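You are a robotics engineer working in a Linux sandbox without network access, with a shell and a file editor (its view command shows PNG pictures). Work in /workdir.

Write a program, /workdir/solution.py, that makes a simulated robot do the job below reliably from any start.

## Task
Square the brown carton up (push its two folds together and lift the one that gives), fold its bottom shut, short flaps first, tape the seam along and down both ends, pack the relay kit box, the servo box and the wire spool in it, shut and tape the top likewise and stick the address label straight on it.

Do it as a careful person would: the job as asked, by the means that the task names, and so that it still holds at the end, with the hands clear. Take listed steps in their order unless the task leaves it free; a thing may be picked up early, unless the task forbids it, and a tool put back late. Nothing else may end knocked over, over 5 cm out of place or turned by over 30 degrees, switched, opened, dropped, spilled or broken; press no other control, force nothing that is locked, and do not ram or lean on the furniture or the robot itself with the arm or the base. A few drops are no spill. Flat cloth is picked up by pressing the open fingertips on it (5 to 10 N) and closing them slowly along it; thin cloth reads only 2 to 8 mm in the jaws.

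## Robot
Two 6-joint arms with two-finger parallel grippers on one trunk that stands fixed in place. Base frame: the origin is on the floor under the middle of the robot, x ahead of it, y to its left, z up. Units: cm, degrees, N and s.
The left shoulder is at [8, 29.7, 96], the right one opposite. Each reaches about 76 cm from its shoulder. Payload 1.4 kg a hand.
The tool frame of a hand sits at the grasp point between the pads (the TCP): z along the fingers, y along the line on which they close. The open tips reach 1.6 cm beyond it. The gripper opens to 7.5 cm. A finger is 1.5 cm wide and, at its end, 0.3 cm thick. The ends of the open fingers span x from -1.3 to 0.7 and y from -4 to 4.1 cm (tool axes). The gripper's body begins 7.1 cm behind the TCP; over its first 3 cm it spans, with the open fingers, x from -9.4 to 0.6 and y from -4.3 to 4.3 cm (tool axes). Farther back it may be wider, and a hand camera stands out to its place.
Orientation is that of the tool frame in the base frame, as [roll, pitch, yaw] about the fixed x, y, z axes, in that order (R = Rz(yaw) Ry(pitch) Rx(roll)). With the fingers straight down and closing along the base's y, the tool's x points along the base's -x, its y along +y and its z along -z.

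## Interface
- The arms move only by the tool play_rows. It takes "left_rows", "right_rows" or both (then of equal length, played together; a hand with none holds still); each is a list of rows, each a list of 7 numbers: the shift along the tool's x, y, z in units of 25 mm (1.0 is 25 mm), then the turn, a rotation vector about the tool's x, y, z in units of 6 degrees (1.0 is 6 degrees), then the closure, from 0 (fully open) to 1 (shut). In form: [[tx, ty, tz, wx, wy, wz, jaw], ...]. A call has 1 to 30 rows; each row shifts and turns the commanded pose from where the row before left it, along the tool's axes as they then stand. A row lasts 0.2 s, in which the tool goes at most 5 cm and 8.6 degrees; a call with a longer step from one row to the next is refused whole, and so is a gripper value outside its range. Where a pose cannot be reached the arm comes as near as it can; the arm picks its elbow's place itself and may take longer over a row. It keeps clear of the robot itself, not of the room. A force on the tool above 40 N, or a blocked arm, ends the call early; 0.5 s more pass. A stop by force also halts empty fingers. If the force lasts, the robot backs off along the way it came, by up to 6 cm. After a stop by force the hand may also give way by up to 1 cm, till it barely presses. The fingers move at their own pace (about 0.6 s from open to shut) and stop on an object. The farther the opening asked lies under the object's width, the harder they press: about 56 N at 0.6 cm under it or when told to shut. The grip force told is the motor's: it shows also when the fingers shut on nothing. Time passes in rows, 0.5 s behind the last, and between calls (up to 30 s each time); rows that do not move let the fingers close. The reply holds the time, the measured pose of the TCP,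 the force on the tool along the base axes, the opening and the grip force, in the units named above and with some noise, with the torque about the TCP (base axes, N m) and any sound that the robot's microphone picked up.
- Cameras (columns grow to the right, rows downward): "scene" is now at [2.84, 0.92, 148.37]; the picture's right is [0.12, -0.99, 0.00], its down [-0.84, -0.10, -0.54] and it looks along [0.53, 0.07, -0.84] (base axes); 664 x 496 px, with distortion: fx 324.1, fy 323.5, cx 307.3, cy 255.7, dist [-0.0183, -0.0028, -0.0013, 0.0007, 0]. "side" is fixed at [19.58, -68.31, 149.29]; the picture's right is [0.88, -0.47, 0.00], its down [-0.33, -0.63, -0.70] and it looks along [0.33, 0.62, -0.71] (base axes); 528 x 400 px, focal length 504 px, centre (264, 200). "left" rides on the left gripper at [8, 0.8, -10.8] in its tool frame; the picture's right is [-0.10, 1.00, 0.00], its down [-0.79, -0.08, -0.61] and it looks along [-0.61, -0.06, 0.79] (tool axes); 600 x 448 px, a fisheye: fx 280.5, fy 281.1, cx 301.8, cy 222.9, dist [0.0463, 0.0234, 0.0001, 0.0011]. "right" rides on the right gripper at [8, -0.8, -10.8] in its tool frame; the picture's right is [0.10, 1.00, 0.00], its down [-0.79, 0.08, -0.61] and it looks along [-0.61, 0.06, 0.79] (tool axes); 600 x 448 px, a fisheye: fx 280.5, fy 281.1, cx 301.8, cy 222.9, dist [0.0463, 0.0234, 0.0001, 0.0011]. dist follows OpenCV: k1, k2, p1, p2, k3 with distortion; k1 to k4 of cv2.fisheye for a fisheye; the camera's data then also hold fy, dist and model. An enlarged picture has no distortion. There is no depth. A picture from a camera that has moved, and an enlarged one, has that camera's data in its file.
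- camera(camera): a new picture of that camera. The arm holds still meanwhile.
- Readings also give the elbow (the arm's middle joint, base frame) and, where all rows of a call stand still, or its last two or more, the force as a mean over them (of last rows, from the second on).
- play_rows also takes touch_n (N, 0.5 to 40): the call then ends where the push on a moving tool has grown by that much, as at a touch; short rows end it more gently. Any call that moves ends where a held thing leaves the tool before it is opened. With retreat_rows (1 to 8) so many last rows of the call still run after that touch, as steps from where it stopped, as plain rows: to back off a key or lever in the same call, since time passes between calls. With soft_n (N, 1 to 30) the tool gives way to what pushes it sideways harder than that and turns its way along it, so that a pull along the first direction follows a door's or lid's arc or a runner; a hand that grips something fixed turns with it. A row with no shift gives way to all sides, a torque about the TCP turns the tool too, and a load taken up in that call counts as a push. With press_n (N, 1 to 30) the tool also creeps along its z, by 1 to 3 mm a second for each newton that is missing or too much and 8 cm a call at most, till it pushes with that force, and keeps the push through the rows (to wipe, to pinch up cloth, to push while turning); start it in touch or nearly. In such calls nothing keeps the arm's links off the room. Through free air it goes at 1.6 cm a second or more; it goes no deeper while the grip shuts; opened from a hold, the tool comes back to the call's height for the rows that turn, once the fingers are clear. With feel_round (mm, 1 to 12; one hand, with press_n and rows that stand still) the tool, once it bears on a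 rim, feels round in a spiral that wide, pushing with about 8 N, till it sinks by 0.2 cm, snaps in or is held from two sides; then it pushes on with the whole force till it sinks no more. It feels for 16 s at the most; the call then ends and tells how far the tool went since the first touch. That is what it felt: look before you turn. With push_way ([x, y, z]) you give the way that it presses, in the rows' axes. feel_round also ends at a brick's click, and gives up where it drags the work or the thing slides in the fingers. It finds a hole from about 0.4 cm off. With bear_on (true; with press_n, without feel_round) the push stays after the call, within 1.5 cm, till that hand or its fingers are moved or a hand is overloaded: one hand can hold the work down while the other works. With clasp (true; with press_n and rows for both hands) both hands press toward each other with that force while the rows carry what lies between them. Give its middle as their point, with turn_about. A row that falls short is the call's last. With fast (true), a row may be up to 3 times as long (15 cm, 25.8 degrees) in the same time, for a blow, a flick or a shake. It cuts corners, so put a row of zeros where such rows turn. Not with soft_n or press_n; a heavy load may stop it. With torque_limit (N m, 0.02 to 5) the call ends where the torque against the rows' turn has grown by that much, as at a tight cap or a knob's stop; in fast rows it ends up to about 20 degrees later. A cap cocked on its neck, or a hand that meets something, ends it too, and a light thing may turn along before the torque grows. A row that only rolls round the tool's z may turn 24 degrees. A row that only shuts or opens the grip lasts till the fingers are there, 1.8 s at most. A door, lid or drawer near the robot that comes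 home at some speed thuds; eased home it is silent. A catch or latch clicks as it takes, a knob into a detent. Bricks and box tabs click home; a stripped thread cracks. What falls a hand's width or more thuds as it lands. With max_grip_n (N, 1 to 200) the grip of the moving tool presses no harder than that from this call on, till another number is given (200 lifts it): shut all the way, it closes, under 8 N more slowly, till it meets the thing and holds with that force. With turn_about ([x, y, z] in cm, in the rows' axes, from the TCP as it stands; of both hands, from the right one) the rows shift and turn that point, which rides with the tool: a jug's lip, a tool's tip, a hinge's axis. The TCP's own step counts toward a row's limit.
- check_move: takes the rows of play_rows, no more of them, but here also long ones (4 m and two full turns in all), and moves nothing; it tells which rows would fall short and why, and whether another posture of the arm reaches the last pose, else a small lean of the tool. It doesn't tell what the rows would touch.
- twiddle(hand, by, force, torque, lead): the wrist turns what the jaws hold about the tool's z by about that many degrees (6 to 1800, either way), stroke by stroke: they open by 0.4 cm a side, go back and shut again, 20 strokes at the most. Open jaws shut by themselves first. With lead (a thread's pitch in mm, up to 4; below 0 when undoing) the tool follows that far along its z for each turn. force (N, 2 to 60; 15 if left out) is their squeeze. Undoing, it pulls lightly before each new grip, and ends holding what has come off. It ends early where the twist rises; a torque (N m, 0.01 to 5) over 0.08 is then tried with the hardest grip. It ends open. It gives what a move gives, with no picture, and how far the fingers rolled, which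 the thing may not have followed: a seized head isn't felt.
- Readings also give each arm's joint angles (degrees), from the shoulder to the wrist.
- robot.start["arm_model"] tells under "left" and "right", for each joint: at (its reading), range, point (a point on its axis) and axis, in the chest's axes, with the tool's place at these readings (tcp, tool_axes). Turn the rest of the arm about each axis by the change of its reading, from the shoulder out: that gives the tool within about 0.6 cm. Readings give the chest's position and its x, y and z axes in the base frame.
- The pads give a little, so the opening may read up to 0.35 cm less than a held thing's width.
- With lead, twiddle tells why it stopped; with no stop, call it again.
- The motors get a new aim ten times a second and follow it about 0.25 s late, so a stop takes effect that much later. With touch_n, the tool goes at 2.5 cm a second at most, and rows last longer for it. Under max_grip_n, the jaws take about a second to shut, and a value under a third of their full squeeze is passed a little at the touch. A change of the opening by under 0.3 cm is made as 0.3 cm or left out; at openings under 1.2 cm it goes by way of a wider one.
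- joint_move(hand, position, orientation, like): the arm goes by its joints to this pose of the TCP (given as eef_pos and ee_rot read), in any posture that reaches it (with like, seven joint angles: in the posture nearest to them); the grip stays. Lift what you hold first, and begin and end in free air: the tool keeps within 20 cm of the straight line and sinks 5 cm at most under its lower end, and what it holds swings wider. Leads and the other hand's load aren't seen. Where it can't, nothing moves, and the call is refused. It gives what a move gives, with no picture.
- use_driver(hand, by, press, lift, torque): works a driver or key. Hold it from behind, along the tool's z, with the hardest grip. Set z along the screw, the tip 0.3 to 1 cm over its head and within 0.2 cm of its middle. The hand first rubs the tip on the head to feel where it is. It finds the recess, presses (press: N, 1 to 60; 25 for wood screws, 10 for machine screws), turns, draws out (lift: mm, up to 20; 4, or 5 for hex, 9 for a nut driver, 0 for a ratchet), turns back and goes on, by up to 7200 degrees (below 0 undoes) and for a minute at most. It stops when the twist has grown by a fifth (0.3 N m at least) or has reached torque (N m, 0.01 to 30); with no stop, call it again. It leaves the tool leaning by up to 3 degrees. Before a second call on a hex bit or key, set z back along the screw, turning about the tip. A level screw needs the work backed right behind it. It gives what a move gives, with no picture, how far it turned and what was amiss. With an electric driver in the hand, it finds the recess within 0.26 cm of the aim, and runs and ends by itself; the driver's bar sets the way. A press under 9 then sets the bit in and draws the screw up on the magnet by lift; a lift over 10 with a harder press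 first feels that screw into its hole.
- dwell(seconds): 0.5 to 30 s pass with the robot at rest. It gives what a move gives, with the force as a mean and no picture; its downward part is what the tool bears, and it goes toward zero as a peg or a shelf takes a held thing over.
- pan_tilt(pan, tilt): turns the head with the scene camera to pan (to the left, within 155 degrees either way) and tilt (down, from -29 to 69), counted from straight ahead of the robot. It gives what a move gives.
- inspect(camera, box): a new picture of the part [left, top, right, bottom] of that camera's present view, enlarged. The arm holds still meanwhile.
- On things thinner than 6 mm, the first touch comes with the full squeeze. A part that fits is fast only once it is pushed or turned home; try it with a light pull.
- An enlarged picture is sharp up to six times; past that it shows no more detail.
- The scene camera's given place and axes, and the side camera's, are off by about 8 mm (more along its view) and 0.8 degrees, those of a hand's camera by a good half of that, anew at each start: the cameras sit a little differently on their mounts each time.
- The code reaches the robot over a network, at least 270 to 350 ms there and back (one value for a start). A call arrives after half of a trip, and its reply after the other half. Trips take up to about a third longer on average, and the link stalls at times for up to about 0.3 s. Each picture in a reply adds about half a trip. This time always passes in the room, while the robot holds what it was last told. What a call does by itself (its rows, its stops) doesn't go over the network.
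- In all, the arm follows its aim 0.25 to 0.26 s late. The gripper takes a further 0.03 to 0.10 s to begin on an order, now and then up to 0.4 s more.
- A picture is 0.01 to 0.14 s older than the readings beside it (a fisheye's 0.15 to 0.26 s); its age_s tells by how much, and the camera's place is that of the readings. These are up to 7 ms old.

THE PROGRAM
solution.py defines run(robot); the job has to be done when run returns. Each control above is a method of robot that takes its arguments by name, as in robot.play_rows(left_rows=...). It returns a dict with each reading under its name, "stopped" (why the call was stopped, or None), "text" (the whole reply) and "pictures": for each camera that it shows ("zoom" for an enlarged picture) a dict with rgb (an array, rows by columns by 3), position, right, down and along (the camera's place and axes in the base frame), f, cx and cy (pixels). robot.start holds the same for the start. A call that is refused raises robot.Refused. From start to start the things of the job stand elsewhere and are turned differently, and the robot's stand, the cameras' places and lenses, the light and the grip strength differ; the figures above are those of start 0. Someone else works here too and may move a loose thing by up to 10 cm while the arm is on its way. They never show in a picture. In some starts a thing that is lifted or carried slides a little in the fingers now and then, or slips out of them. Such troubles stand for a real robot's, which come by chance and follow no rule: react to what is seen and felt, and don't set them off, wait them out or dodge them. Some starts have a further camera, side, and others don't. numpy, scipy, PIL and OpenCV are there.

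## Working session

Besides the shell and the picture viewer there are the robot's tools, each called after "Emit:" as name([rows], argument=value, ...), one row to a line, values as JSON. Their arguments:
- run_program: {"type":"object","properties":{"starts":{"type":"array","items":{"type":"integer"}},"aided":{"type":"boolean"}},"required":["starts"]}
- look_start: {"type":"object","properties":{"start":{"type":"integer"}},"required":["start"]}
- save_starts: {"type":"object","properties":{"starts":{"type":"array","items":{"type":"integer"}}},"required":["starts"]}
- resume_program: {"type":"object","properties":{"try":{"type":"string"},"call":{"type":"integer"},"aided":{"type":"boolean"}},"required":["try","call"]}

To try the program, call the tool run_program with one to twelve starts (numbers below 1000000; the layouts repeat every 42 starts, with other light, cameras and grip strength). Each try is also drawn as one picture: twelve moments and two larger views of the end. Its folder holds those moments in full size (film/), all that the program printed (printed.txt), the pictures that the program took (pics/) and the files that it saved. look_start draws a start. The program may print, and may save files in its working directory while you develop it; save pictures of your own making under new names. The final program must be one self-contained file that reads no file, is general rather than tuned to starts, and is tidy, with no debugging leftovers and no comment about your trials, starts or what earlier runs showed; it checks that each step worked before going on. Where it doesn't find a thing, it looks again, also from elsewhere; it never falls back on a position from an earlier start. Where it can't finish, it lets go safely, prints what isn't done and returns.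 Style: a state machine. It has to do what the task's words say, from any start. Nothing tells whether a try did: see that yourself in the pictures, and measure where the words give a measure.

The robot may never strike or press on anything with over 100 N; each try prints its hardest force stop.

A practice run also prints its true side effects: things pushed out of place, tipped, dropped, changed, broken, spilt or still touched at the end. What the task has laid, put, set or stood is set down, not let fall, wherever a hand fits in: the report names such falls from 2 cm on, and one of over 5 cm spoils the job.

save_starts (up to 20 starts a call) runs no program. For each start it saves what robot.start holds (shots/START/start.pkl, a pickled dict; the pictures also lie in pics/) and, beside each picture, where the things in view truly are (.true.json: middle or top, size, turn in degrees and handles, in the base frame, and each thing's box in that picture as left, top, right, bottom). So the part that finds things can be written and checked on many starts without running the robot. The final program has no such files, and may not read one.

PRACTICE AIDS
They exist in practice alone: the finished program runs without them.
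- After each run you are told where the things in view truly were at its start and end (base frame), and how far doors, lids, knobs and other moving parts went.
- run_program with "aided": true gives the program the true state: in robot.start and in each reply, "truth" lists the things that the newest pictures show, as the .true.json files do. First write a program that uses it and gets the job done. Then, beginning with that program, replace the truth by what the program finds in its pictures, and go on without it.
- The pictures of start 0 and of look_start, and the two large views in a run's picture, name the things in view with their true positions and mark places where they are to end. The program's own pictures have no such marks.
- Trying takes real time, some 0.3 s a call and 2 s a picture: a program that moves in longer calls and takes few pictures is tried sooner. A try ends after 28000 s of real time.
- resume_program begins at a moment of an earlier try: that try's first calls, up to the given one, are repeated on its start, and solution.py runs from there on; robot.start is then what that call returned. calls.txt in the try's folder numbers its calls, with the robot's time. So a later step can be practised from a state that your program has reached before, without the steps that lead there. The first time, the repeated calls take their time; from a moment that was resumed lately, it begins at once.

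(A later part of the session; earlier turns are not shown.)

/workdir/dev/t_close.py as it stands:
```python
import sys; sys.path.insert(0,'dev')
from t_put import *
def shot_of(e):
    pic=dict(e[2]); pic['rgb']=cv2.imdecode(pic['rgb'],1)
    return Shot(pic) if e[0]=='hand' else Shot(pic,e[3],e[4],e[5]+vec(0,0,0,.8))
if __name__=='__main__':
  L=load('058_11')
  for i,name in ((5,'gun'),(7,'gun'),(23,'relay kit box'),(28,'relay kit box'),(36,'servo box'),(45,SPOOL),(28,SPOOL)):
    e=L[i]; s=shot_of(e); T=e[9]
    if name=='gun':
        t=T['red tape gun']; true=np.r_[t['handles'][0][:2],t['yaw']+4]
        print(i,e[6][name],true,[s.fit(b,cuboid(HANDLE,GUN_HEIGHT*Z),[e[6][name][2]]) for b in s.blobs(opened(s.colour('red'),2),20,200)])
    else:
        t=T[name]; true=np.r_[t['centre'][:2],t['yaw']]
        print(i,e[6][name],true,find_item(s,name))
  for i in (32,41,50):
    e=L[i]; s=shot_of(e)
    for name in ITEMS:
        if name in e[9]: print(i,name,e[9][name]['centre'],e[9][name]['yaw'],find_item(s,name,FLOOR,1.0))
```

```bash
cd /workdir && cat src/h_tools.py; cat dev/harness.py; cat dev/st.py
```

```text
# ---------------------------------------------------------------- planning the work with the gun, the goods and the label

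Grip = namedtuple('Grip', 'at R')                       # the tool's pose in the axes of the thing that it holds
WORK_GRIP = Grip(vec(2.9, 0, -0.2), pointing(180, 110))
ROLLER, GUN_MIDDLE, GUN_WEIGHT = vec(23.2, -4.57, 0), vec(12.1, 0.7, 0), 4.2
GUN_BALLS = np.array([(x, 0, 0, 2) for x in (-4.5, -1.5)] + [(12.9 + 3 * cos(a), 1.45 + 3 * sin(a), 0, 2.9) for a in range(0, 360, 60)]
                     + [(19.4, -2.4, 0, 2.6), (23.2, -4.6, 1.5, 1.3), (23.2, -4.6, -1.5, 1.3)])
FAR_WALL, FIRST_STRETCH, NEAR_WALL, CUTTING = 92, 78, 27, 56        # how steeply the gun points down
TAPE_DOWN = 5.5                                         # how far the roller runs down each end
GUN_COURSE = [(15.5, 5, FAR_WALL), (15.5, -TAPE_DOWN, FAR_WALL), (12, -TAPE_DOWN, FAR_WALL), (12, 1.2, FAR_WALL),
              (3, 1.2, FIRST_STRETCH), (-2, 1.2, 52), (-7, 1.2, NEAR_WALL), (-12.5, 1.2, NEAR_WALL),
              (-12, -TAPE_DOWN - 0.5, NEAR_WALL), (-12, -TAPE_DOWN - 0.5, CUTTING), (-16, -1, CUTTING), (-16, 6, CUTTING)]
SLOTS = {'relay kit box': vec(5.5, 4.2), 'servo box': vec(1.2, -4.3), SPOOL: vec(-2.9, 4.1)}
LET_GO, GRASP_X = 0.9, 3.0
LABEL_BITE, LABEL_SIDE = 1.7, 2.6
LABEL_BALLS = np.array([(x, y, z, 2.5) for x in (-2, 2) for y, z in ((0, 4), (-1, 7), (-3, 10))])
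LAYING = [(-1.8, 10, 22), (-1.8, 6, 22), (-3, 4, 24), (-3.7, 2, 26), (-3.95, 0.3, 28), (-3.95, 0.9, 28), (-8, 1.5, 28), (-14, 7, 28)]
PINNING = [(4, 5)] * 4 + [(4, 4), (4, 0.3), (4, 0.3), (1, 0.3)]


def in_tool(grip, points):
    """Points or balls of a held thing in the tool's axes."""
    return np.concatenate([(points[..., :3] - grip.at) @ grip.R, points[..., 3:]], -1)


def gun_grasp(place, grip, lift=0.0):
    return placed(grip.at + (GUN_HEIGHT + lift) * Z, place), rz(place[2]) @ grip.R


def backed(pose, distance):
    return pose[0] - distance * pose[1][..., 2], pose[1]


def laden(pose, grip, share=1.0):
    """The pose to command while the right hand bears a share of the gun's weight."""
    return pressing(RIGHT, pose, share * GUN_WEIGHT * Z, in_tool(grip, GUN_MIDDLE))


def one_course(hand, poses, cost=0.0, opening=0.0, load=()):
    return Courses(hand, np.array([[p for p, _ in poses]]), np.array([[R for _, R in poses]]), cost, opening, load)


def plan_gun_grasp(room, carton, place, grip):
    grasp = gun_grasp(place, grip)
    poses = [backed(grasp, 7), grasp, gun_grasp(place, grip, 7)]
    return one_course(RIGHT, poses, opening=6).clear(room.boxes('gun') + [carton.hull()], part=BEYOND_FINGERS).best()


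def plan_gun_move(room, carton, place, goal):
    """The right hand takes the lying gun, with its camera toward the tail, and lays it down elsewhere."""
    goal = vec(*goal[:2], place[2] + wrap(goal[2] - place[2]))
    boxes, plans = room.boxes('gun') + [carton.hull()], []
    for pitch in (90, 80, 70, 60, 50):
        grip = Grip(vec(2.6, 0, -0.3), pointing(0, pitch))
        carried = [gun_grasp(place + share * (goal - place), grip, 3) for share in np.linspace(0, 1, 5)]
        ends = gun_grasp(place, grip), gun_grasp(goal, grip)
        course = one_course(RIGHT, [backed(ends[0], 7), ends[0], *carried, ends[1], backed(ends[1], 7)],
                            (90 - pitch) / 80, 6, in_tool(grip, GUN_BALLS))
        plan = course.clear(boxes[1:], slice(1, -1)).best()
        plans.append(plan and plan._replace(goal=grip))
    return top(plans)


def plan_gun_parking(room, carton):
    """Where the gun is to lie so that the hand can take it the way it is used, and how it gets there."""
    place = room.places['gun']
    roll = placed(ROLL, place)[:2]
    x, y, angle = grid((0, -5, -10, -15), (0, 5, -5, -10), np.r_[20:111:10, -20:-111:-10])
    goals = [np.r_[roll + (x[k], y[k]) - (rz(place[2] + angle[k]) @ ROLL)[:2], place[2] + angle[k]]
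             for k in np.argsort(np.hypot(x, y) * 8 + np.abs(angle) + 40 * (angle < 0))]

    def plan(goal):
        grasp = room.on_table(placed(ROLL, goal)) > 5 and plan_gun_grasp(room, carton, goal, WORK_GRIP)
        return weakest(grasp, lambda: plan_gun_move(room, carton, place, goal))

    return first_good(goals, plan, 1.5, 200)[0]


def gun_pose(carton, x, y, z, steepness):
    """The tool's pose with the gun's roller at a point counted from the middle of the carton's top."""
    R = carton.R @ ry(steepness) @ rx(90) @ WORK_GRIP.R
    return carton.on_top(x, y, z) - R @ in_tool(WORK_GRIP, ROLLER), R


def plan_tape(room, carton):
    """The gun's course over the seam; the left hand first straddles the seam, then holds the carton at its side."""
    shut, boxes = carton.folded(WALLS, 90), room.boxes('gun')
    gun = one_course(RIGHT, [gun_pose(shut, x, 0, z, e) for x, z, e in GUN_COURSE], 0, 2.2, in_tool(WORK_GRIP, GUN_BALLS))
    gun = gun.clear(boxes).best()
    if not gun:
        return None
    x, yaw, pitch = grid((-6.3, -7), range(15, 46, 5), range(25, 61, 5))
    R = (shut.R @ pointing(-yaw, pitch))[:, None]
    tips = shut.on_top(0, 0) + x[:, None, None] * shut.R[:, 0] + vec(7, 3, 0.3)[:, None] * Z
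    straddle = Courses(LEFT, tips - R @ TIP, R, yaw / 150 + np.abs(pitch - 35) / 100, 7.5)
    straddle.clear(carton.folded(LONG, 50).panels([4, 6]), [0], BEYOND_FINGERS, slack=0.5)
    x, yaw, pitch, roll = grid((-6, -3, 0), range(40, 91, 10), range(20, 51, 5), range(-60, 1, 20))
    R = (shut.R @ pointing(-yaw, pitch, roll))[:, None]
    tips = shut.on_top(0, 6) + x[:, None, None] * shut.R[:, 0] + vec(3, 0.3)[:, None] * Z
    aside = Courses(LEFT, tips - R @ TIP, R, np.abs(pitch - 35) / 100)
    holds = []
    for courses, others in ((straddle, gun.balls[:5]), (aside, gun.balls[4:])):
        plans = courses.clear(boxes + [shut.hull()], part=BEYOND_FINGERS).ranked(40)
        apart = [ball_gap(plan.balls[-1], others).min() for plan in plans]
        holds.append(top(plan._replace(score=min(plan.score, room)) for plan, room in zip(plans, apart) if room > 0))
    if all(holds):
        return Plan(min(gun.score, *[hold.score for hold in holds]), {LEFT: holds[0].poses[LEFT] + holds[1].poses[LEFT], **gun.poses})


def item_balls(name):
    half = ITEMS[name][1]
    if name == SPOOL:
        return np.array([(1.1 * cos(a), 1.1 * sin(a), 0, 1.6) for a in range(0, 360, 60)])
    return np.c_[CUBE[::2] * (half - half[2]) * vec(1, 1, 0), [half[2]] * 4]


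def packed_boxes(carton):
    return [Box(carton.at(*place, FLOOR - DEPTH / 2 + ITEMS[name][1][2]), ITEMS[name][1], carton.R)
            for name, place in carton.contents.items()]


def item_grip(name, lean, spin=0, off=0.0):
    return Grip(rz(spin) @ vec(-off, 0, ITEMS[name][1][2] - 0.3), rz(spin) @ ry(lean) @ DOWN)


def grip_width(name, grip):
    return 2 * np.abs(grip.R[:, 1]) @ ITEMS[name][1]


def plan_pick(room, carton, name, hand, grip, place=None, tilts=(0, -10, 10)):
    """From above a thing down to it and up again; a hand that is a little tilted rights the thing as it grips."""
    place = room.places[name] if place is None else place
    yaw, tilt = grid(range(0, 360, 15) if name == SPOOL else place[2] + vec(0, 180), tilts)
    R = (rz(yaw) @ grip.R @ rx(tilt))[:, None]
    p = placed((ITEMS[name][1][2] + vec(0, 0, 5)[:, None]) * Z, place) + (rz(yaw) @ grip.at)[:, None] - vec(5, 0, 0)[:, None] * R[..., 2]
    boxes = room.boxes(name) + (carton.panels() if carton else [])
    courses = Courses(hand, p, R, np.abs(tilt) / 15, 7.5)
    return courses.clear(boxes[1:], weight=1.5).clear(boxes[:1], part=BEYOND_FINGERS).best()


def slots_for(carton, name):
    """The places on the floor that are kept for a thing; the first thing packed settles which way round they lie."""
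    first = next(iter(ITEMS))
    if name == first:
        return SLOTS[name] * np.array([(1, 1), (-1, 1)])
    slot = SLOTS[name] * np.where(carton.contents[first] < 0, -1, 1)
    return slot * np.array([(1, 1), (1 if name == SPOOL else -1, 1)])


def plan_put(room, carton, name, hand, grip):
    """From above the carton down to a slot on its floor.

    The hand leans back, so that its camera passes the flaps, and tilts off the wall, which its finger may nudge."""
    half = ITEMS[name][1]
    which, tilt, nod, drop, ahead = (a[:, None] for a in grid((0, 1), (14, 21, 28), (0, 7, 14), (0, 0.5), (-0.8, 0, 0.8)))
    x, y = np.moveaxis(slots_for(carton, name)[which.astype(int)], -1, 0)
    turned = carton.R @ rx(np.sign(y) * tilt) @ rz(90 + 90 * np.sign(x)) @ ry(nod)
    low = vec(DEPTH + FLAP + 2, 15, 12, 9, 5, FLOOR) + drop * vec(0, 0, 0, 0, 0, 1) - DEPTH / 2
    local = np.stack([x + np.sign(x) * ahead * vec(1, 1, 1, 0.6, 0, 0), y - np.sign(y) * vec(1.9, 1.9, 1.9, 1.9, 1.1, 0.6),
                      low + np.abs(turned[..., 2, :]) @ half], -1)
    cost = nod / 60 + drop / 4 + np.abs(tilt - 18) / 40 + np.abs(ahead) / 20
    courses = Courses(hand, carton.centre + local @ carton.R.T + turned @ grip.at, turned @ grip.R,
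                      cost[:, 0], 2 * half[1] + LET_GO, in_tool(grip, item_balls(name)))
    sides, ends = carton.panels([0, 2, 4, 6], 6), carton.panels([1, 3, 5, 7], 6)
    courses.clear(sides + ends, slice(4)).clear(ends, slice(4, 6), slack=0.5)
    courses.clear(sides, slice(4, 6), BEYOND_FINGERS).clear(sides, slice(4, 6), slack=1.2)
    return courses.clear(packed_boxes(carton), [5], weight=2, slack=0.2).clear(room.boxes(name)[1:]).best(1.5)


def packing_picks(room, carton, name, hand):
    """The picks whose grips may do for packing; their goals are those grips."""
    grips = [item_grip(name, lean, 0, GRASP_X - abs(SLOTS[name][0])) for lean in (20, 15, 10, 5, 0)]
    picks = [top([plan_pick(room, carton, name, hand, grip)], grip) for grip in grips]
    return [pick for pick in picks if pick and pick.score > 0.6]


def plan_item(room, carton, name, hand):
    """The pick whose grip suits the putting down best."""
    return top(weakest(pick, lambda: plan_put(room, carton, name, hand, pick.goal)) for pick in packing_picks(room, carton, name, hand))


def plan_shift(room, carton, name, packer):
    """Takes a thing by any grip to a spot where it lies better for packing; the goal is that grip and that spot."""
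    grips = [item_grip(name, lean, spin) for lean in range(-50, 31, 10) for spin in ((0, 90) if name == 'servo box' else (0,))]
    picks = [top([plan_pick(room, carton, name, hand, grip)], grip) for hand in HANDS for grip in grips]
    picks = sorted(filter(None, picks), key=lambda pick: grip_width(name, pick.goal) / 2 - pick.score - pick.goal.R[2, 0])[:4]
    radius, bearing, yaw = grid(range(26, 46, 4), range(-100, 101, 8), (90, 60, 120, 30, 150, 0))
    spots = np.c_[shoulder_base(packer)[:2] + radius[:, None] * rz(bearing)[:, :2, 0], bearing + yaw]
    balls = np.c_[spots[:, :2], TABLE + 2 + 0 * yaw, 5 + 0 * yaw]
    free = np.minimum(gap(balls[:, None], room.boxes(name)[1:] + [carton.hull(), PLATE]), room.on_table(balls[:, :3]) - 4)
    cost = np.abs(radius - 35) / 4 + np.abs(yaw - 90) / 40 - np.minimum(free, 6)
    cost += np.linalg.norm(spots[:, :2] - room.places[name][:2], axis=1) / 10

    def plan(spot):
        again = plan_pick(room, carton, name, packer, item_grip(name, 10), spot, [0])
        return again and top(top([weakest(pick, lambda: again, lambda: plan_pick(room, carton, name, *pick.poses, pick.goal, spot, [0]))],
                                 (pick.goal, spot)) for pick in picks)

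    return picks and first_good([spots[k] for k in np.argsort(cost) if free[k] > 0.5], plan, min(1.2, picks[0].score), 150)[1]


def plan_peel(room, carton, roll):
    """The left hand takes the label by its free end and lifts it off the feeder."""
    place, pitch = room.places['label'], vec(22, 27, 32, 17)
    R = pointing(place[2], pitch, roll)[:, None]
    way = np.array([(-5.5, 0, 1.5), (-2.7, 0, 0), (0, 0, 0), (-1, 0, 1), (-4, 0, 4), (-7, 0, 9)])
    tips = placed(way + vec(LABEL_BITE - LABEL[0], 0, FEED_HEIGHT - 0.2), place)
    courses = Courses(LEFT, tips - R @ TIP, R, np.abs(pitch - 22) / 30, 5)
    return courses.clear(room.boxes() + [carton.hull()], part=BEYOND_FINGERS).best()


def plan_stick(room, carton, roll):
    """The left hand lays the label along the carton's top, where the right fingertip pins it."""
    boxes, plans = room.boxes() + [carton.hull()], []
    yaw, pitch = grid(range(-30, 121, 15), range(35, 81, 15))
    R = pointing(yaw, pitch)[:, None]
    for y in (LABEL_SIDE, -LABEL_SIDE):
        lay = one_course(LEFT, [tip_at(carton.on_top(x, y, z), carton.R @ pointing(0, slope, roll)) for x, z, slope in LAYING], 0, 1.2)
        tips = np.array([carton.on_top(x, y, z) for x, z in PINNING])
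        pin = Courses(RIGHT, tips - R @ TIP, R, (80 - pitch) / 200)
        plans.append(best_pair(*[courses.clear(boxes, part=BEYOND_FINGERS) for courses in (lay, pin)], 12))
    return top(plans)


def plan_label(room, carton):
    """The peeling whose grip suits the sticking best; the goal is the hand's roll."""
    return top(top([weakest(plan_peel(room, carton, roll), lambda: plan_stick(room, carton, roll))], roll) for roll in (90, -90))




# ================================================================ DEV HARNESS (not part of the final program)
import os, glob, pickle, copyreg, time, traceback
np.set_printoptions(precision=1, suppress=True, linewidth=200, legacy='1.25')
def startno():
    m = re.search(r'start(\d+)', os.getcwd()); return int(m.group(1)) if m else 0
def sig(r): return np.r_[r['time_s'] / 5, r['left_eef_pos'], r['right_eef_pos'], r['left_grip_width'], r['right_grip_width']]
def dump(c): return c and (c.place, c.tilt, c.corner, c.flaps, c.contents)
def show(c): return '%s t%d c%.0f f%s' % (c.place, c.tilt, c.corner, c.flaps.round().astype(int))
class Spy:
    def __init__(s, robot): s.robot, s.start, s.Refused, s.n, s.truth, s.fresh, s.heard = robot, robot.start, robot.Refused, 0, {}, {}, []
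    def __getattr__(s, name):
        def call(**k):
            s.n += 1; r = getattr(s.robot, name)(**k)
            if r.get('pictures'):
                s.fresh = {t['name']: t for t in r.get('truth') or []}; s.truth.update(s.fresh)
                for kind, pic in r['pictures'].items(): s.job.log(kind, pic)
            if r.get('stopped') and 'touch' not in r['stopped'] and 'as was asked' not in r['stopped']: print('  STOP@%d' % s.n, r['stopped'][:110])
            if 'out of reach' in r['text'] or 'would meet' in r['text']: print('  SHORT@%d' % s.n, [l for l in r['text'].split('\n') if 'reach' in l or 'meet' in l][0][:140])
            s.heard += [l[7:] for l in r['text'].split('\n') if l.startswith('heard')]
            return r
        return call
NAMES = ['brown carton' + (' %s wall' % w if w != 'front' else '') for w in ('front', 'right', 'back', 'left')] + \
        ['brown carton %s %s flap' % (w, e) for e in ('bottom', 'top') for w in ('front', 'right', 'back', 'left')]
def true_carton(T, expected, flipped):
    have = [k for k in range(12) if NAMES[k] in T and 'centre' in T[NAMES[k]]]
    if len(have) < 2: return None
    P = np.array([T[NAMES[k]]['centre'] for k in have]); old = expected.other_end().flaps if flipped else expected.flaps
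    fl = [T[NAMES[k]]['now'] if k in have else None for k in range(4, 12)]
    fl = [f if f is not None else (fl[(k + 2) % 4 + k // 4 * 4] or old[k]) for k, f in enumerate(fl)]
    cs = [180 - T[n]['now'] if 'back' in n else T[n]['now'] for n in NAMES[1:4] if n in T]
    corner = cs[0] if cs else expected.corner
    best = None
    for tilt in (0, 90, -90, 180):
        M = Carton(vec(0, 0, 0), tilt, corner, fl).middles[have]; a, b = M - M.mean(0), P - P.mean(0)
        h = np.degrees(np.arctan2((a[:, 0] * b[:, 1] - a[:, 1] * b[:, 0]).sum(), (a[:, :2] * b[:, :2]).sum()))
        t = P.mean(0) - rz(h) @ M.mean(0); e = np.abs(M @ rz(h).T + [t[0], t[1], 0] - P).mean()
        if best is None or e < best[0]: best = (e, Carton(vec(t[0], t[1], h), tilt, corner, fl))
    c = best[1].other_end() if flipped else best[1]
    if best[0] > .3: print('   (truth misfit %.1f)' % best[0])
    if c.tilt == 0: return c.facing(expected.place[2])
    if c.tilt == -expected.tilt: c = Carton(c.place + vec(0, 0, 180), -c.tilt, c.corner, c.flaps[[2, 3, 0, 1, 6, 7, 4, 5]])
    return c.but(place=vec(*c.place[:2], expected.place[2] + wrap(c.place[2] - expected.place[2])))
class DevJob(Job):
    def log(s, kind, pic):
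        pic = dict(pic); pic['rgb'] = cv2.imencode('.jpg', pic['rgb'], [1, 95])[1]
        with open('looks.pkl', 'ab') as f:
            pickle.dump(('hand' if kind in HANDS else kind, s.machine.state, pic, s.eyes.mount, s.eyes.grey, np.vstack([s.arms.balls(h) for h in HANDS]), dict(s.room.places),
                         {h: s.arms.pose(h) for h in HANDS}, dump(s.carton), s.robot.fresh, dict(n=s.robot.n, cam=kind, aim=dict(s.arms.aim), opening={h: s.arms.opening(h) for h in HANDS}, bottom_done=s.bottom_done,
                         held={h: (v.name, tuple(v.grip), v.place) for h, v in s.held.items()})), f)
    def look(s, *guesses):
        before = s.carton
        shot = Job.look(s, *guesses)
        t = true_carton(s.robot.fresh, s.carton, s.bottom_done)
        if VERBOSE and np.abs(before.points - s.carton.points).max() > .6: print('  see', show(s.carton), 'off', s.carton.place - before.place)
        if t is not None and np.abs(t.points - s.carton.points)[:4].max() > .8: print('  TRUE', show(t), 'seen', show(s.carton))
        elif t is not None and np.abs(t.flaps - s.carton.flaps)[:4].max() > 4: print('  true flaps', t.flaps[:4].round().astype(int))
        if s.carton.contents or s.machine.state == 'check_in': print('  in', *['%s%s' % (n[:3], np.r_[(np.array(s.robot.fresh[n]['centre']) - s.carton.at(0, 0, -DEPTH / 2)) @ s.carton.R, wrap(s.robot.fresh[n]['yaw'] - s.carton.place[2], 180), s.robot.fresh[n].get('tilt', 0)]) for n in ITEMS if n in s.robot.fresh and np.linalg.norm(s.robot.fresh[n]['centre'] - s.carton.centre) < 12])
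        return shot
    def close_look(s, hand, name):
        off = Job.close_look(s, hand, name); print('  close', name[:5], off[:2]); return off
    def bring(s, *a, **k):
        t = time.process_time(); p = Job.bring(s, *a, **k); print('  bring', s.carton.place, '%.1f cpu%.0f' % (p.score, time.process_time() - t)); return p
    def save(s):
        s.arms.play({LEFT: [s.arms.aim[LEFT]]})
        d = {k: v for k, v in s.__dict__.items() if k not in ('robot', 'arms', 'eyes', 'room', 'carton', 'held', 'machine')}
        v = s.eyes.view
        with open('state4.pkl', 'ab') as f:
            pickle.dump((sig(s.arms.reply), d, dump(s.carton), s.room.__dict__, (s.arms.aim, s.arms.jaw, s.arms.load, s.arms.astray), (s.eyes.mount, s.eyes.grey, v and v.picture), s.robot.n,
                         {h: (v.name, tuple(v.grip), v.place) for h, v in s.held.items()}, s.machine.state), f)
    def restore(s):
        for f in sorted(glob.glob('/workdir/runs/*_start%d/state4.pkl' % startno()))[::-1]:
            with open(f, 'rb') as fh:
                while True:
                    try: e = pickle.load(fh)
                    except EOFError: break
                    if np.abs(e[0] - sig(s.robot.start)).max() < .5:
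                        s.__dict__.update(e[1]); s.carton = e[2] and Carton(*e[2]); s.room.__dict__.update(e[3])
                        s.arms.aim, s.arms.jaw, s.arms.load, s.arms.astray = e[4]; s.eyes.mount, s.eyes.grey, pic = e[5]; s.eyes.view = pic and s.eyes._shot(pic); s.robot.n = e[6]
                        s.held = {h: Held(v[0], Grip(*v[1]), v[2]) for h, v in e[7].items()}; s.machine.state = e[8]
                        return True
        print('NO SAVED STATE')
say = print
def print(*a):
    with open('log.txt', 'a') as f:
        say(*a, file=f)
        if a and re.match(r'\w+: ', str(a[0])):
            TROUBLES.append(a[0][:70])
            if sys.exc_info()[0] and not issubclass(sys.exc_info()[0], Failed): say(traceback.format_exc()[-1200:], file=f)
import sys
TROUBLES = []
_go0, _sight0 = Stroke.go, Stroke.sight
def _go1(s, x, z, e, push=(0, 0), step=0.5):
    r = _go0(s, x, z, e, push, step)
    with open('tape.txt', 'a') as f: say('@%d go %.1f %.1f e%d %s sd%.1f m%s' % (s.arms.robot.n, x, z, e, vec(*push), s.side, (s.roller() - s.carton.on_top(0, 0)) @ s.carton.R), *re.findall('heard:(.*)', s.arms.reply['text']), file=f)
    return r
def _sight1(s): _sight0(s); print('  aside %.1f' % s.aside)
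Stroke.go, Stroke.sight = _go1, _sight1
def run(robot):
    spy = Spy(robot); spy.job = job = DevJob(spy); job.machine = m = Machine(job)
    if robot.start['time_s'] > 0: job.restore()
    RESUMED(job); t0 = time.time()
    stop = lambda: STOP_AT in (m.state, (m.state, job.bottom_done))
    try:
        while m.state and not stop() and sum(m.failures.values()) <= MAX_FAILS:
            job.save(); print('%s @%d t=%d' % (m.state, spy.n, job.arms.reply['time_s']), *Counter(' '.join(spy.heard).replace(',', '').split()).items()); spy.heard.clear()
            m.step()
    except Exception: print(traceback.format_exc()[-900:])
    job.save(); print('end %s @%d t=%d real=%d cpu=%d' % (m.state, spy.n, job.arms.reply['time_s'], time.time() - t0, time.process_time()), *spy.heard)
    say('end', m.state, job.bottom_done, TROUBLES[:4])
    if QUIET: robot.pan_tilt(pan=150, tilt=-25)
VERBOSE, STOP_AT, MAX_FAILS, QUIET = True, 'never', 2.9, True
RESUMED = lambda job: None
import sys,pickle; sys.path.insert(0,'/workdir/dev')
from t_close import *
from builtins import print
def states(run):
    f=open('/workdir/runs/%s/state4.pkl'%run.replace('_','_start'),'rb'); L=[]
    while True:
        try: L.append(pickle.load(f))
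        except EOFError: return L
def state_at(run,name,nth=0):
    e=[e for e in states(run) if e[8]==name][nth]; r=Room(); r.__dict__.update(e[3]); return r,Carton(*e[2]),e
```

```bash
cd /workdir && cat runs/061_start12/log.txt | cut -c1-170; echo; cat runs/061_start12/tape.txt | cut -c1-90 | head -90
```

```text
survey @1 t=0
  see [ 42.6 -18.7 -99.8] t90 c2 f[0 0 0 0 0 0 0 0] off [-0.4 -0.1 -0.9]
square_up @12 t=18
  see [ 43.1 -18.5 -98.4] t90 c2 f[0 0 0 0 0 0 0 0] off [0.5 0.2 1.4]
square_up @20 t=39
  see [ 44.  -13.5 -99.3] t90 c56 f[0 0 0 0 0 0 0 0] off [ 0.2  0.3 -0.9]
stand_up @54 t=108
  see [  44.5  -10.6 -103.1] t0 c51 f[ 0  0 -4  0  0  0  0  0] off [ 6.5  1.4 -2.4]
true_up @65 t=137
  bring [  44.5  -10.6 -103.1] 1.3 cpu0
  see [  44.5  -10.4 -101.6] t0 c91 f[ 0  0 -6  1  0  0  0  0] off [0.  0.2 1.5]
fold_short @77 t=168
  bring [  44.5  -10.4 -101.6] 1.6 cpu0
  STOP@81 stopped in row 1 (right hand): the held thing left the tool; the commanded pose is now the measured one
  see [  44.8  -11.1 -101. ] t0 c91 f[-1 94 -5 95  0  0  0  0] off [ 0.3 -0.7  0.6]
fold_long @90 t=226
  see [ 43.6 -13.  -45.5] t0 c87 f[-2 92 -5 91  0  0  0  0] off [-0.4 -1.   1.5]
  TRUE [ 45.6 -18.4 -90. ] t0 c87 f[-1 92 -1 91  0  0  0  0] seen [ 43.6 -13.  -45.5] t0 c87 f[-2 92 -5 91  0  0  0  0]
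  bring [ 43.6 -13.  -45.5] 1.1 cpu5
  see [ 44.3 -13.1 -45.5] t0 c88 f[52 92 -5 91  0  0  0  0] off [ 0.7 -0.2  0. ]
fold_long @119 t=315
  bring [ 44.3 -13.1 -45.5] 1.1 cpu0
  see [ 44.3 -13.6 -47. ] t0 c87 f[52 92 53 91  0  0  0  0] off [ 0.  -0.4 -1.5]
fold_long @139 t=378
fetch_gun @140 t=379
  bring [ 44.3 -13.6 -47. ] 1.9 cpu0
  close gun [-0.1 -0.4]
tape @150 t=398
  aside 0.0
  aside -0.7
  see [ 45.2 -14.3 -42.5] t0 c87 f[90 90 90 90  0  0  0  0] off [ 0.9 -0.8  4.5]
turn_over @215 t=551 ('rip', 14) ('snap', 2)
  see [ 45.3 -12.2 -92.5] t0 c88 f[90 90 90 90  0  0  0  0] off [ 1.3 -0.2 -1.5]
  bring [ 45.3 -12.2 -92.5] 1.8 cpu9
  see [ 46.1 -12.3 -88.6] t-90 c87 f[90 90 90 90  0  0  0  0] off [ 0.7 -0.2  3.9]
stand_up @231 t=614
  see [ 41.5 -14.5 -96.3] t0 c93 f[ 1  0 -5  5 90 90 90 90] off [0.5 0.5 0. ]
pick @243 t=646
  see [  42.6  -12.7 -123.1] t0 c92 f[ 2  4 -5  0 90 90 90 90] off [-1.4 -0.7  3.9]
  bring [  42.6  -12.7 -123.1] 0.4 cpu9
  close relay [-0.7  0.6]
put @263 t=692
check_in @272 t=715
  in rel[ 5.8  3.9  1.9 -2.9  0. ]
pick @275 t=725
turn_round @279 t=729
  see [45.3 -0.7 10.4] t0 c93 f[ 2  2 -7 -1 90 90 90 90] off [ 1.3 -0.7 -0.6]
  in rel[ 6.   4.3  1.9 -2.4  0. ]
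pick @291 t=761
  see [  43.2   -1.3 -129.6] t0 c92 f[-7  1  2  3 90 90 90 90] off [-0.8 -1.3 -0.6]
  in rel[-6.  -4.1  1.9 -3.4  0. ]
  bring [  43.2   -1.3 -129.6] 1.1 cpu6
  close servo [-0.5  0.2]
put @311 t=806
check_in @320 t=827
  in rel[-6.1 -4.1  1.9 -3.4  0. ] ser[1.1 4.  2.  0.6 4. ]
pick @323 t=838
turn_round @327 t=842
  see [44.1  2.2 12.1] t0 c93 f[-6  2 11  2 90 90 90 90] off [ 0.1 -0.8 -0.9]
  in rel[-5.9 -3.6  1.9 -3.1  0. ] ser[ 1.3  4.4  2.  -0.1  4. ]
pick @340 t=880
  see [  43.9    0.  -129. ] t0 c93 f[ 1  0 -6  2 90 90 90 90] off [-0.1  0.   0. ]
  in rel[ 5.9  3.7  1.9 -2.   0. ] ser[-1.  -4.3  2.   1.   4. ]
  bring [  43.9    0.  -129. ] 0.8 cpu5
  close wire  [-0.6  0.3]
put @360 t=923
check_in @369 t=946
  in rel[ 5.9  3.7  1.9 -2.6  0. ] ser[-1.1 -4.3  2.   1.4  4. ] wir[ -1.6   3.5   1.9 -17.6   5. ]
pick @372 t=956
fold_short @373 t=957
  bring [  43.9    0.  -128.4] 1.8 cpu0
  see [  43.7   -0.2 -127.8] t0 c93 f[ 0 94 -6 96 90 90 90 90] off [-0.1 -0.2  0.6]
  in rel[ 5.8  3.7  1.9 -2.2  0. ] ser[-1.  -4.3  2.   0.8  4. ] wir[ -1.6   3.4   1.9 -17.2   5. ]
fold_long @383 t=1014
  see [ 43.5  -9.4 -45. ] t0 c93 f[ 2 91 -6 35 90 90 90 90] off [-0.5 -0.4  0. ]
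  in rel[ 5.8  3.9  1.9 -3.   0. ] ser[-1.2 -3.9  2.   0.   4. ] wir[ -1.5   3.9   1.9 -20.    5. ]
  bring [ 43.5  -9.4 -45. ] 1.7 cpu6
  see [ 43.9  -9.3 -40.5] t0 c92 f[53 91 -7 35 90 90 90 90] off [0.4 0.2 4.5]
  in rel[ 6.   4.   1.9 -2.5  0. ] ser[-0.9 -3.8  2.   0.5  4. ] wir[ -1.3   3.9   1.9 -19.5   5. ]
fold_long @412 t=1108
  bring [ 43.9  -9.3 -40.5] 1.8 cpu0
  see [ 44.   -9.5 -41.1] t0 c92 f[53 91 53 35 90 90 90 90] off [ 0.2 -0.3 -0.6]
  in rel[ 5.8  4.1  1.9 -1.9  0. ] ser[-0.9 -3.9  2.   1.1  4. ] wir[ -1.5   3.9   1.9 -18.9   5. ]
fold_long @432 t=1172
fetch_gun @433 t=1173
  bring [ 44.   -9.5 -41.1] 1.9 cpu0
  close gun [-0.2 -0.3]
tape @443 t=1192
  aside 0.0
  aside -1.4
  see [ 44.7 -10.1 -40.2] t0 c92 f[90 90 90 90 90 90 90 90] off [ 0.6 -0.5  0.9]
  in rel[ 5.7  4.   1.9 -2.8  0. ] ser[-1.1 -3.9  2.   1.2  4. ] wir[ -1.6   4.    1.9 -18.8   5. ]
return_gun @505 t=1340 ('rip', 17) ('snap', 3)
  close gun [ 0.6 -0.9]
  close gun [ 0.4 -0.9]
  close gun [ 0.4 -0.9]
return_gun: the gun is not back in its place
return_gun @545 t=1427
  in rel[ 6.   3.9  1.9 -2.8  0. ] ser[-0.9 -4.   2.   1.2  4. ] wir[ -1.3   3.9   1.9 -18.8   5. ]
  close gun [ 0.4 -0.9]
  close gun [ 0.4 -0.9]
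  close gun [ 0.4 -0.9]
return_gun: the gun is not back in its place
return_gun @588 t=1517
  in rel[ 5.9  4.   1.9 -2.2  0. ] ser[-0.8 -3.9  2.   1.8  4. ] wir[ -1.4   3.9   1.9 -18.2   5. ]
  close gun [ 0.4 -0.9]
  close gun [ 0.4 -0.9]
peel @619 t=1581
  bring [ 44.5  -9.9 -40.8] 1.4 cpu0
stick @630 t=1603
check_label @650 t=1652
  in rel[ 6.   4.1  1.9 -2.8  0. ] ser[-0.8 -3.8  2.   1.2  4. ] wir[ -1.4   4.    1.9 -18.8   5. ]
Done.
end None @653 t=1660 real=2194 cpu=134

@153 go 15.5 5.0 e92 [0. 0.] sd0.0 m[15.1 -0.   4.8]
@161 go 15.0 -5.5 e92 [0. 0.] sd0.1 m[14.5 -0.2 -5.8]
@162 go 14.0 -5.5 e92 [0. 0.] sd0.1 m[13.7  0.  -5.8]
@163 go 12.0 -5.5 e92 [-7.  0.] sd0.1 m[10.4 -0.2 -5.6]
@164 go 10.4 -1.0 e92 [-7.  0.] sd0.1 m[ 9.7  0.2 -1.3]  rip
@165 go 9.7 -0.6 e92 [-4.4  0. ] sd-0.0 m[ 9.9  0.2 -0.7]
@166 go 9.7 -0.2 e92 [-3.8  0. ] sd-0.1 m[10.1  0.3 -0.4]  rip
@167 go 9.7 0.2 e92 [-3.2  0. ] sd-0.2 m[10.2  0.3  0.2]
@168 go 9.7 0.6 e92 [-2.6  0. ] sd-0.3 m[10.5  0.2  0.5]
@169 go 9.7 1.0 e92 [-2.5  0. ] sd-0.3 m[10.4  0.2  0.9]
@170 go 9.7 1.4 e92 [-2.5  0. ] sd-0.4 m[10.1  0.1  1.3]
@171 go 9.7 1.8 e92 [-2.5  0. ] sd-0.4 m[8.6 0.  2. ]
@172 go 9.7 2.2 e92 [-2.5  0. ] sd-0.1 m[ 7.1 -0.7  2.4]
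@173 go 7.1 2.4 e90 [ 0. -7.] sd0.2 m[ 5.6 -0.9  1.8]  snap, rip
@174 go 7.0 1.8 e86 [ 0. -8.] sd0.2 m[ 5.3 -0.   1.7]
@176 go 5.0 1.7 e82 [ 0. -8.] sd0.8 m[4.6 1.  1.7]
@177 go 3.0 1.7 e78 [ 0. -8.] sd0.6 m[3.5 1.3 1.7]
@181 go 1.0 1.7 e67 [ 0. -8.] sd0.6 m[1.2 0.8 1.5]  rip
@182 go -1.0 1.5 e57 [ 0. -8.] sd0.8 m[-0.7  0.2  1.1]  rip
@183 go -3.0 1.1 e47 [ 0. -8.] sd1.1 m[-2.4 -0.2  0.6]  rip
@184 go -5.0 0.6 e37 [ 0. -8.] sd1.4 m[-4.4  0.   0.2]  rip
@185 go -7.0 0.2 e27 [ 0. -8.] sd1.4 m[-6.7  0.7 -0.2]  rip, rip
@186 go -8.0 -0.2 e27 [ 0. -8.] sd1.4 m[-7.5  0.7 -0.4]
@187 go -8.5 -0.2 e27 [ 0. -8.] sd1.3 m[-8.   0.9 -0.3]  rip
@188 go -9.0 -0.2 e27 [ 0. -8.] sd1.2 m[-8.7  1.1 -0.3]
@189 go -9.5 -0.2 e27 [ 0. -8.] sd1.1 m[-9.3  1.1 -0.3]
@190 go -10.0 -0.2 e27 [ 0. -7.] sd1.0 m[-9.9  1.1 -0.4]  rip
@191 go -10.5 -0.2 e27 [ 0. -7.] sd0.9 m[-10.3   1.   -0.4]
@192 go -11.0 -0.2 e27 [ 0. -7.] sd0.7 m[-11.    1.1  -0.4]
@193 go -11.5 -0.2 e27 [ 0. -7.] sd0.6 m[-11.7   1.   -0.4]  rip
@194 go -12.0 -0.2 e27 [ 0. -7.] sd0.6 m[-12.1   0.9  -0.4]
@195 go -12.5 -0.2 e27 [ 0. -7.] sd0.5 m[-12.8   1.   -0.5]
@196 go -13.0 -0.2 e27 [ 0. -7.] sd0.3 m[-15.    1.4  -2.3]
@197 go -15.2 -2.8 e27 [0. 0.] sd0.3 m[-15.9   0.6  -3.5]
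@198 go -14.4 -3.0 e27 [7. 0.] sd0.7 m[-13.4  -0.6  -2.9]  rip
@199 go -13.4 -7.4 e27 [7. 0.] sd1.0 m[-12.7  -0.2  -7.2]  rip
@200 go -13.4 -7.4 e40 [5. 0.] sd0.9 m[-13.2   1.   -7.2]
@201 go -13.4 -7.4 e48 [5. 0.] sd0.8 m[-13.3   1.1  -7.3]
@202 go -13.4 -7.4 e56 [5. 0.] sd0.4 m[-13.7   2.1  -6.4]  snap
@203 go -16.0 -1.0 e56 [0. 0.] sd0.3 m[-16.8   1.1  -0.7]
@204 go -16.0 6.0 e56 [0. 0.] sd0.2 m[-16.7   0.9   6.2]
@446 go 15.5 5.0 e92 [0. 0.] sd0.0 m[15.2 -0.1  4.6]
@454 go 15.0 -5.5 e92 [0. 0.] sd0.1 m[14.4 -0.1 -5.4]
@455 go 14.0 -5.5 e92 [0. 0.] sd0.0 m[13.5  0.1 -5.9]
@456 go 12.0 -5.5 e92 [-7.  0.] sd0.0 m[10.3  0.  -5.9]
@457 go 10.3 -1.0 e92 [-7.  0.] sd-0.1 m[ 9.8  0.4 -1.5]  rip
@458 go 9.8 -0.6 e92 [-4.4  0. ] sd-0.3 m[10.   0.4 -0.9]  rip
@459 go 9.8 -0.2 e92 [-3.8  0. ] sd-0.4 m[10.   0.3 -0.5]
@460 go 9.8 0.2 e92 [-3.2  0. ] sd-0.5 m[10.1  0.3 -0.1]
@461 go 9.8 0.6 e92 [-2.6  0. ] sd-0.5 m[10.1  0.1  0.4]
@462 go 9.8 1.0 e92 [-2.5  0. ] sd-0.5 m[9.9 0.  0.9]
@463 go 9.8 1.4 e92 [-2.5  0. ] sd-0.5 m[ 9.7 -0.   1.3]
@464 go 9.8 1.8 e92 [-2.5  0. ] sd-0.4 m[ 7.8 -0.4  1.7]
@465 go 7.8 1.7 e90 [ 0. -7.] sd-0.2 m[ 6.2 -0.6  1.4]
@466 go 7.0 1.4 e86 [ 0. -8.] sd-0.2 m[5.7 0.  1.3]  rip
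@468 go 5.0 1.3 e82 [ 0. -8.] sd1.1 m[4.7 1.6 1.3]  rip
@469 go 3.0 1.3 e78 [ 0. -8.] sd1.0 m[3.4 1.7 1.4]
@473 go 1.0 1.4 e67 [ 0. -8.] sd1.0 m[1.2 1.2 1.2]  rip
@474 go -1.0 1.2 e57 [ 0. -8.] sd1.3 m[-0.8  0.8  0.8]  rip
@475 go -3.0 0.8 e47 [ 0. -8.] sd1.5 m[-2.7  0.5  0.4]  rip
@476 go -5.0 0.4 e37 [ 0. -8.] sd1.8 m[-4.5  0.5 -0.1]  rip
@477 go -7.0 -0.1 e27 [ 0. -8.] sd2.0 m[-6.3  0.8 -0.5]  rip, rip
@478 go -8.0 -0.5 e27 [ 0. -8.] sd2.1 m[-7.4  1.3 -0.6]
@479 go -8.5 -0.5 e27 [ 0. -8.] sd2.0 m[-8.1  1.5 -0.6]  rip
@480 go -9.0 -0.5 e27 [ 0. -8.] sd1.9 m[-8.6  1.7 -0.6]
@481 go -9.5 -0.5 e27 [ 0. -8.] sd1.8 m[-9.4  1.7 -0.6]
@482 go -10.0 -0.5 e27 [ 0. -7.] sd1.7 m[-10.    1.7  -0.6]  rip
@483 go -10.5 -0.5 e27 [ 0. -7.] sd1.5 m[-10.5   1.7  -0.6]
@484 go -11.0 -0.5 e27 [ 0. -7.] sd1.4 m[-11.1   1.7  -0.6]
@485 go -11.5 -0.5 e27 [ 0. -7.] sd1.4 m[-11.6   1.6  -0.6]  rip
@486 go -12.0 -0.5 e27 [ 0. -7.] sd1.3 m[-12.3   1.6  -0.6]
@487 go -12.5 -0.5 e27 [ 0. -7.] sd1.3 m[-12.6   1.5  -0.6]
@488 go -13.0 -0.5 e27 [ 0. -7.] sd1.2 m[-13.3   1.5  -0.7]
@489 go -13.5 -0.5 e27 [ 0. -7.] sd0.9 m[-15.8   2.1  -3. ]
@490 go -15.7 -3.1 e27 [0. 0.] sd1.0 m[-16.4   1.3  -3.9]
@491 go -14.9 -3.3 e27 [7. 0.] sd1.3 m[-13.9  -0.   -3.1]  rip
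@492 go -13.9 -7.7 e27 [7. 0.] sd1.6 m[-13.5   0.6  -7.5]  rip, snap, rip
@493 go -16.0 -1.0 e56 [0. 0.] sd1.3 m[-16.3   2.2  -0.6]  snap, rip
@494 go -16.0 6.0 e56 [0. 0.] sd1.1 m[-16.5   1.9   6.1]  snap
```

```bash
cd /workdir && for s in 0 4 6; do echo == $s; grep -v '^  in \|^  see' runs/061_start$s/log.txt | cut -c1-140 | sed -n '/^fold_long/,$p'; done; ls runs/061_start12; python3 dev/looks.py 061_12 | grep -n 'tape\|stick\|label' | cut -c1-120
```

```text
== 0
fold_long @83 t=209
  bring [ 45.2  -8.1 -45. ] 1.1 cpu12
fold_long @121 t=323
  bring [ 44.7  -8.5 -44.4] 1.3 cpu5
fold_long @150 t=411
fetch_gun @151 t=412
  bring [ 43.9  -8.4 -42.9] 1.9 cpu0
  close gun [-0.8  0.5]
  close gun [0.8 0.7]
tape @173 t=461
  aside 0.0
tape: the tape does not stick
fetch_gun @192 t=512
  bring [ 43.9 -15.3 -52.9] 1.9 cpu4
  close gun [0.7 0.8]
tape @225 t=594
  aside 0.0
  aside 1.6
turn_over @278 t=734 ('rip', 16) ('snap', 1)
  bring [ 43.3  -8.8 -89. ] 1.8 cpu4
stand_up @294 t=791
pick @304 t=823
shift @308 t=827
  bring [ 41.2  -2.7 -89.1] 2.0 cpu0
  close relay [0.4 0. ]
pick @319 t=855
  bring [  44.    -2.9 -130.4] 0.8 cpu5
  close relay [ 0.6 -0.3]
put @337 t=895
check_in @346 t=919
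pick @349 t=929
shift @353 t=933
  bring [  44.1   -2.9 -131. ] 1.4 cpu0
  close servo [1.1 0.1]
pick @364 t=961
turn_round @366 t=963
pick @378 t=994
  bring [  44.1   -1.4 -131.6] 1.0 cpu4
  close servo [0.1 0.2]
put @398 t=1038
check_in @408 t=1065
pick @411 t=1076
turn_round @415 t=1081
pick @428 t=1117
  bring [  44.5   -3.3 -130.4] 0.9 cpu7
  close wire  [-0.3 -0.1]
  STOP@448 stopped in row 1 (left hand): the held thing left the tool; the commanded pose is now the measured one
put @448 t=1163
put: the wire spool has slipped from the hand
check_in @452 t=1175
  SHORT@453 left hand out of reach, approached as far as the arm can: row 6 (row 6: joint 4 at its end (1 is at the shoulder); short by 0.5 
pick @458 t=1193
  bring [  44.4   -3.3 -131. ] 0.8 cpu0
  STOP@464 stopped in row 22 (left hand): the force on the tool passed its limit at 64 N (the readings are from after the
  SHORT@465 left hand out of reach, approached as far as the arm can: row 1 (row 1: joint 3, 4 at its end (1 is at the shoulder); short by 1
  SHORT@466 left hand out of reach, approached as far as the arm can: row 1 (row 1: joint 3, 4 at its end (1 is at the shoulder); short by 1
pick: an arm is blocked
end pick @467 t=1207 real=1611 cpu=118
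== 4
fold_long @81 t=201
  bring [ 41.7 -13.  -51.5] 1.0 cpu4
fold_long @110 t=287
  bring [ 41.1 -11.3 -50. ] 1.1 cpu4
fold_long @139 t=371
fetch_gun @140 t=372
  bring [ 40.7 -11.2 -49.4] 1.9 cpu0
  close gun [0.2 0.1]
  close gun [ 0.4 -0.6]
tape @160 t=415
  aside -0.7
  aside -0.7
turn_over @218 t=556 ('rip', 15) ('snap', 1)
  bring [ 43.9  -8.5 -87.5] 1.7 cpu5
stand_up @236 t=617
pick @246 t=646
shift @250 t=650
  bring [ 38.4  -2.4 -90.3] 2.0 cpu0
  close relay [0.8 0.3]
pick @261 t=678
  SHORT@270 right hand out of reach, approached as far as the arm can: row 1 (row 1: the arm can't take that pose from this posture; short b
  bring [  41.    -3.2 -131. ] 0.6 cpu8
  close relay [-0.5  0.1]
put @281 t=724
check_in @290 t=745
pick @293 t=754
turn_round @297 t=758
pick @310 t=792
  bring [  38.3   -0.4 -132.9] 1.2 cpu7
  close servo [-0.6  0.7]
put @330 t=840
  STOP@331 stopped in row 5 (left hand): the held thing left the tool; the commanded pose is now the measured one
put: the servo box has slipped from the hand
check_in @335 t=851
pick @341 t=870
  bring [  38.3   -0.4 -132.9] 1.2 cpu0
  close servo [-0.8  0.6]
put @352 t=887
check_in @363 t=911
pick @366 t=920
turn_round @370 t=924
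pick @383 t=958
  bring [  37.    -0.8 -132.9] 1.0 cpu5
  close wire  [-0.3  1.2]
put @403 t=1003
check_in @412 t=1025
pick @415 t=1035
fold_short @416 t=1036
  bring [  37.    -0.9 -132.9] 1.8 cpu0
fold_long @426 t=1095
  bring [ 38.9 -15.2 -52. ] 1.7 cpu4
fold_long @455 t=1185
  bring [ 40.  -14.7 -52. ] 1.2 cpu0
fold_long @475 t=1249
fetch_gun @476 t=1250
  bring [ 39.5 -15.4 -51.4] 1.9 cpu0
  close gun [ 0.3 -0.4]
tape @486 t=1268
  aside 0.0
tape: the tape does not stick
fetch_gun @505 t=1319
  bring [ 33.4  -8.4 -51.4] 0.6 cpu0
  close gun [ 0.3 -0.4]
tape @525 t=1368
  aside -2.1
  aside -1.3
  SHORT@570 right hand out of reach, approached as far as the arm can: row 5 (row 5: the arm would meet the robot's body; short by 0.3 cm an
tape: the gun is held up
end fetch_gun @571 t=1461 real=1863 cpu=130 rip rip, snap, rip rip rip rip rip rip rip rip rip rip rip rip rip
== 6
fold_long @134 t=322
  bring [ 41.  -14.8 -46.9] 1.5 cpu5
fold_long @163 t=412
  bring [ 41.2 -14.9 -46. ] 1.6 cpu0
fold_long @183 t=474
fetch_gun @184 t=475
  bring [ 41.  -15.5 -46.9] 1.9 cpu0
  close gun [-0.2 -0.6]
  close gun [0.1 1. ]
tape @206 t=521
  aside 0.7
  aside 0.9
  SHORT@256 right hand out of reach, approached as far as the arm can: row 9 (row 9: the arm can't take that pose from this posture; short b
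turn_over @267 t=677 ('rip', 16) ('snap', 1)
  bring [ 43.8 -12.2 -93.4] 1.2 cpu25
stand_up @294 t=785
pick @304 t=813
  bring [  41.   -11.6 -124. ] 0.1 cpu11
pick: the relay kit box has been moved
pick @317 t=852
  bring [  38.3    0.2 -137.5] 0.6 cpu8
  close relay [-0.6  0.2]
put @334 t=900
check_in @343 t=920
pick @346 t=929
turn_round @350 t=934
pick @363 t=970
  bring [  37.5   -2.8 -131.1] 1.0 cpu6
  close servo [0.3 0.2]
put @383 t=1016
check_in @392 t=1037
pick @395 t=1046
turn_round @399 t=1050
pick @412 t=1085
  bring [  37.4   -0.2 -128.4] 0.7 cpu8
  close wire  [-0.2  0.4]
put @432 t=1134
check_in @441 t=1157
pick @444 t=1168
fold_short @445 t=1169
  bring [  37.4   -0.2 -128.4] 1.2 cpu0
  STOP@449 stopped in row 1 (left hand): the held thing left the tool; the commanded pose is now the measured one
fold_long @458 t=1229
  bring [ 40.3 -11.4 -46.1] 1.6 cpu5
fold_long @487 t=1320
  bring [ 40.6 -11.5 -43.7] 1.7 cpu0
fold_long @507 t=1383
fetch_gun @508 t=1384
  bring [ 39.8 -11.9 -40.7] 1.9 cpu0
  close gun [-0.1  0.9]
tape @518 t=1402
  aside 0.0
  aside 0.0
  SHORT@559 right hand out of reach, approached as far as the arm can: row 5 (row 5: the arm would meet the robot's body; short by 0.4 cm an
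tape: the gun is held up
fetch_gun @560 t=1490 ('rip', 17) ('snap', 4)
  SHORT@562 right hand out of reach, approached as far as the arm can: row 2 (row 2: the arm would meet the robot's body; short by 0.6 cm an
  SHORT@563 right hand out of reach, approached as far as the arm can: row 1 (row 1: the arm would meet the robot's body; short by 4.1 cm an
  SHORT@564 right hand out of reach, approached as far as the arm can: row 1 (row 1: the arm would meet the robot's body; short by 3.2 cm an
  SHORT@565 right hand out of reach, approached as far as the arm can: row 1 (row 1: the arm would meet the robot's body; short by 3.4 cm an
fetch_gun: an arm is blocked
end fetch_gun @566 t=1509 real=2137 cpu=172
calls.txt
film
film.png
log.txt
looks.pkl
pics
printed.txt
solution.py
state4.pkl
tape.txt
1:061_12 0:survey@4W 1:survey@6W 2:survey@8W 3:survey@10W 4:survey@11 5:square_up@14 6:square_up@19 7:square_up@22 8:squ
```

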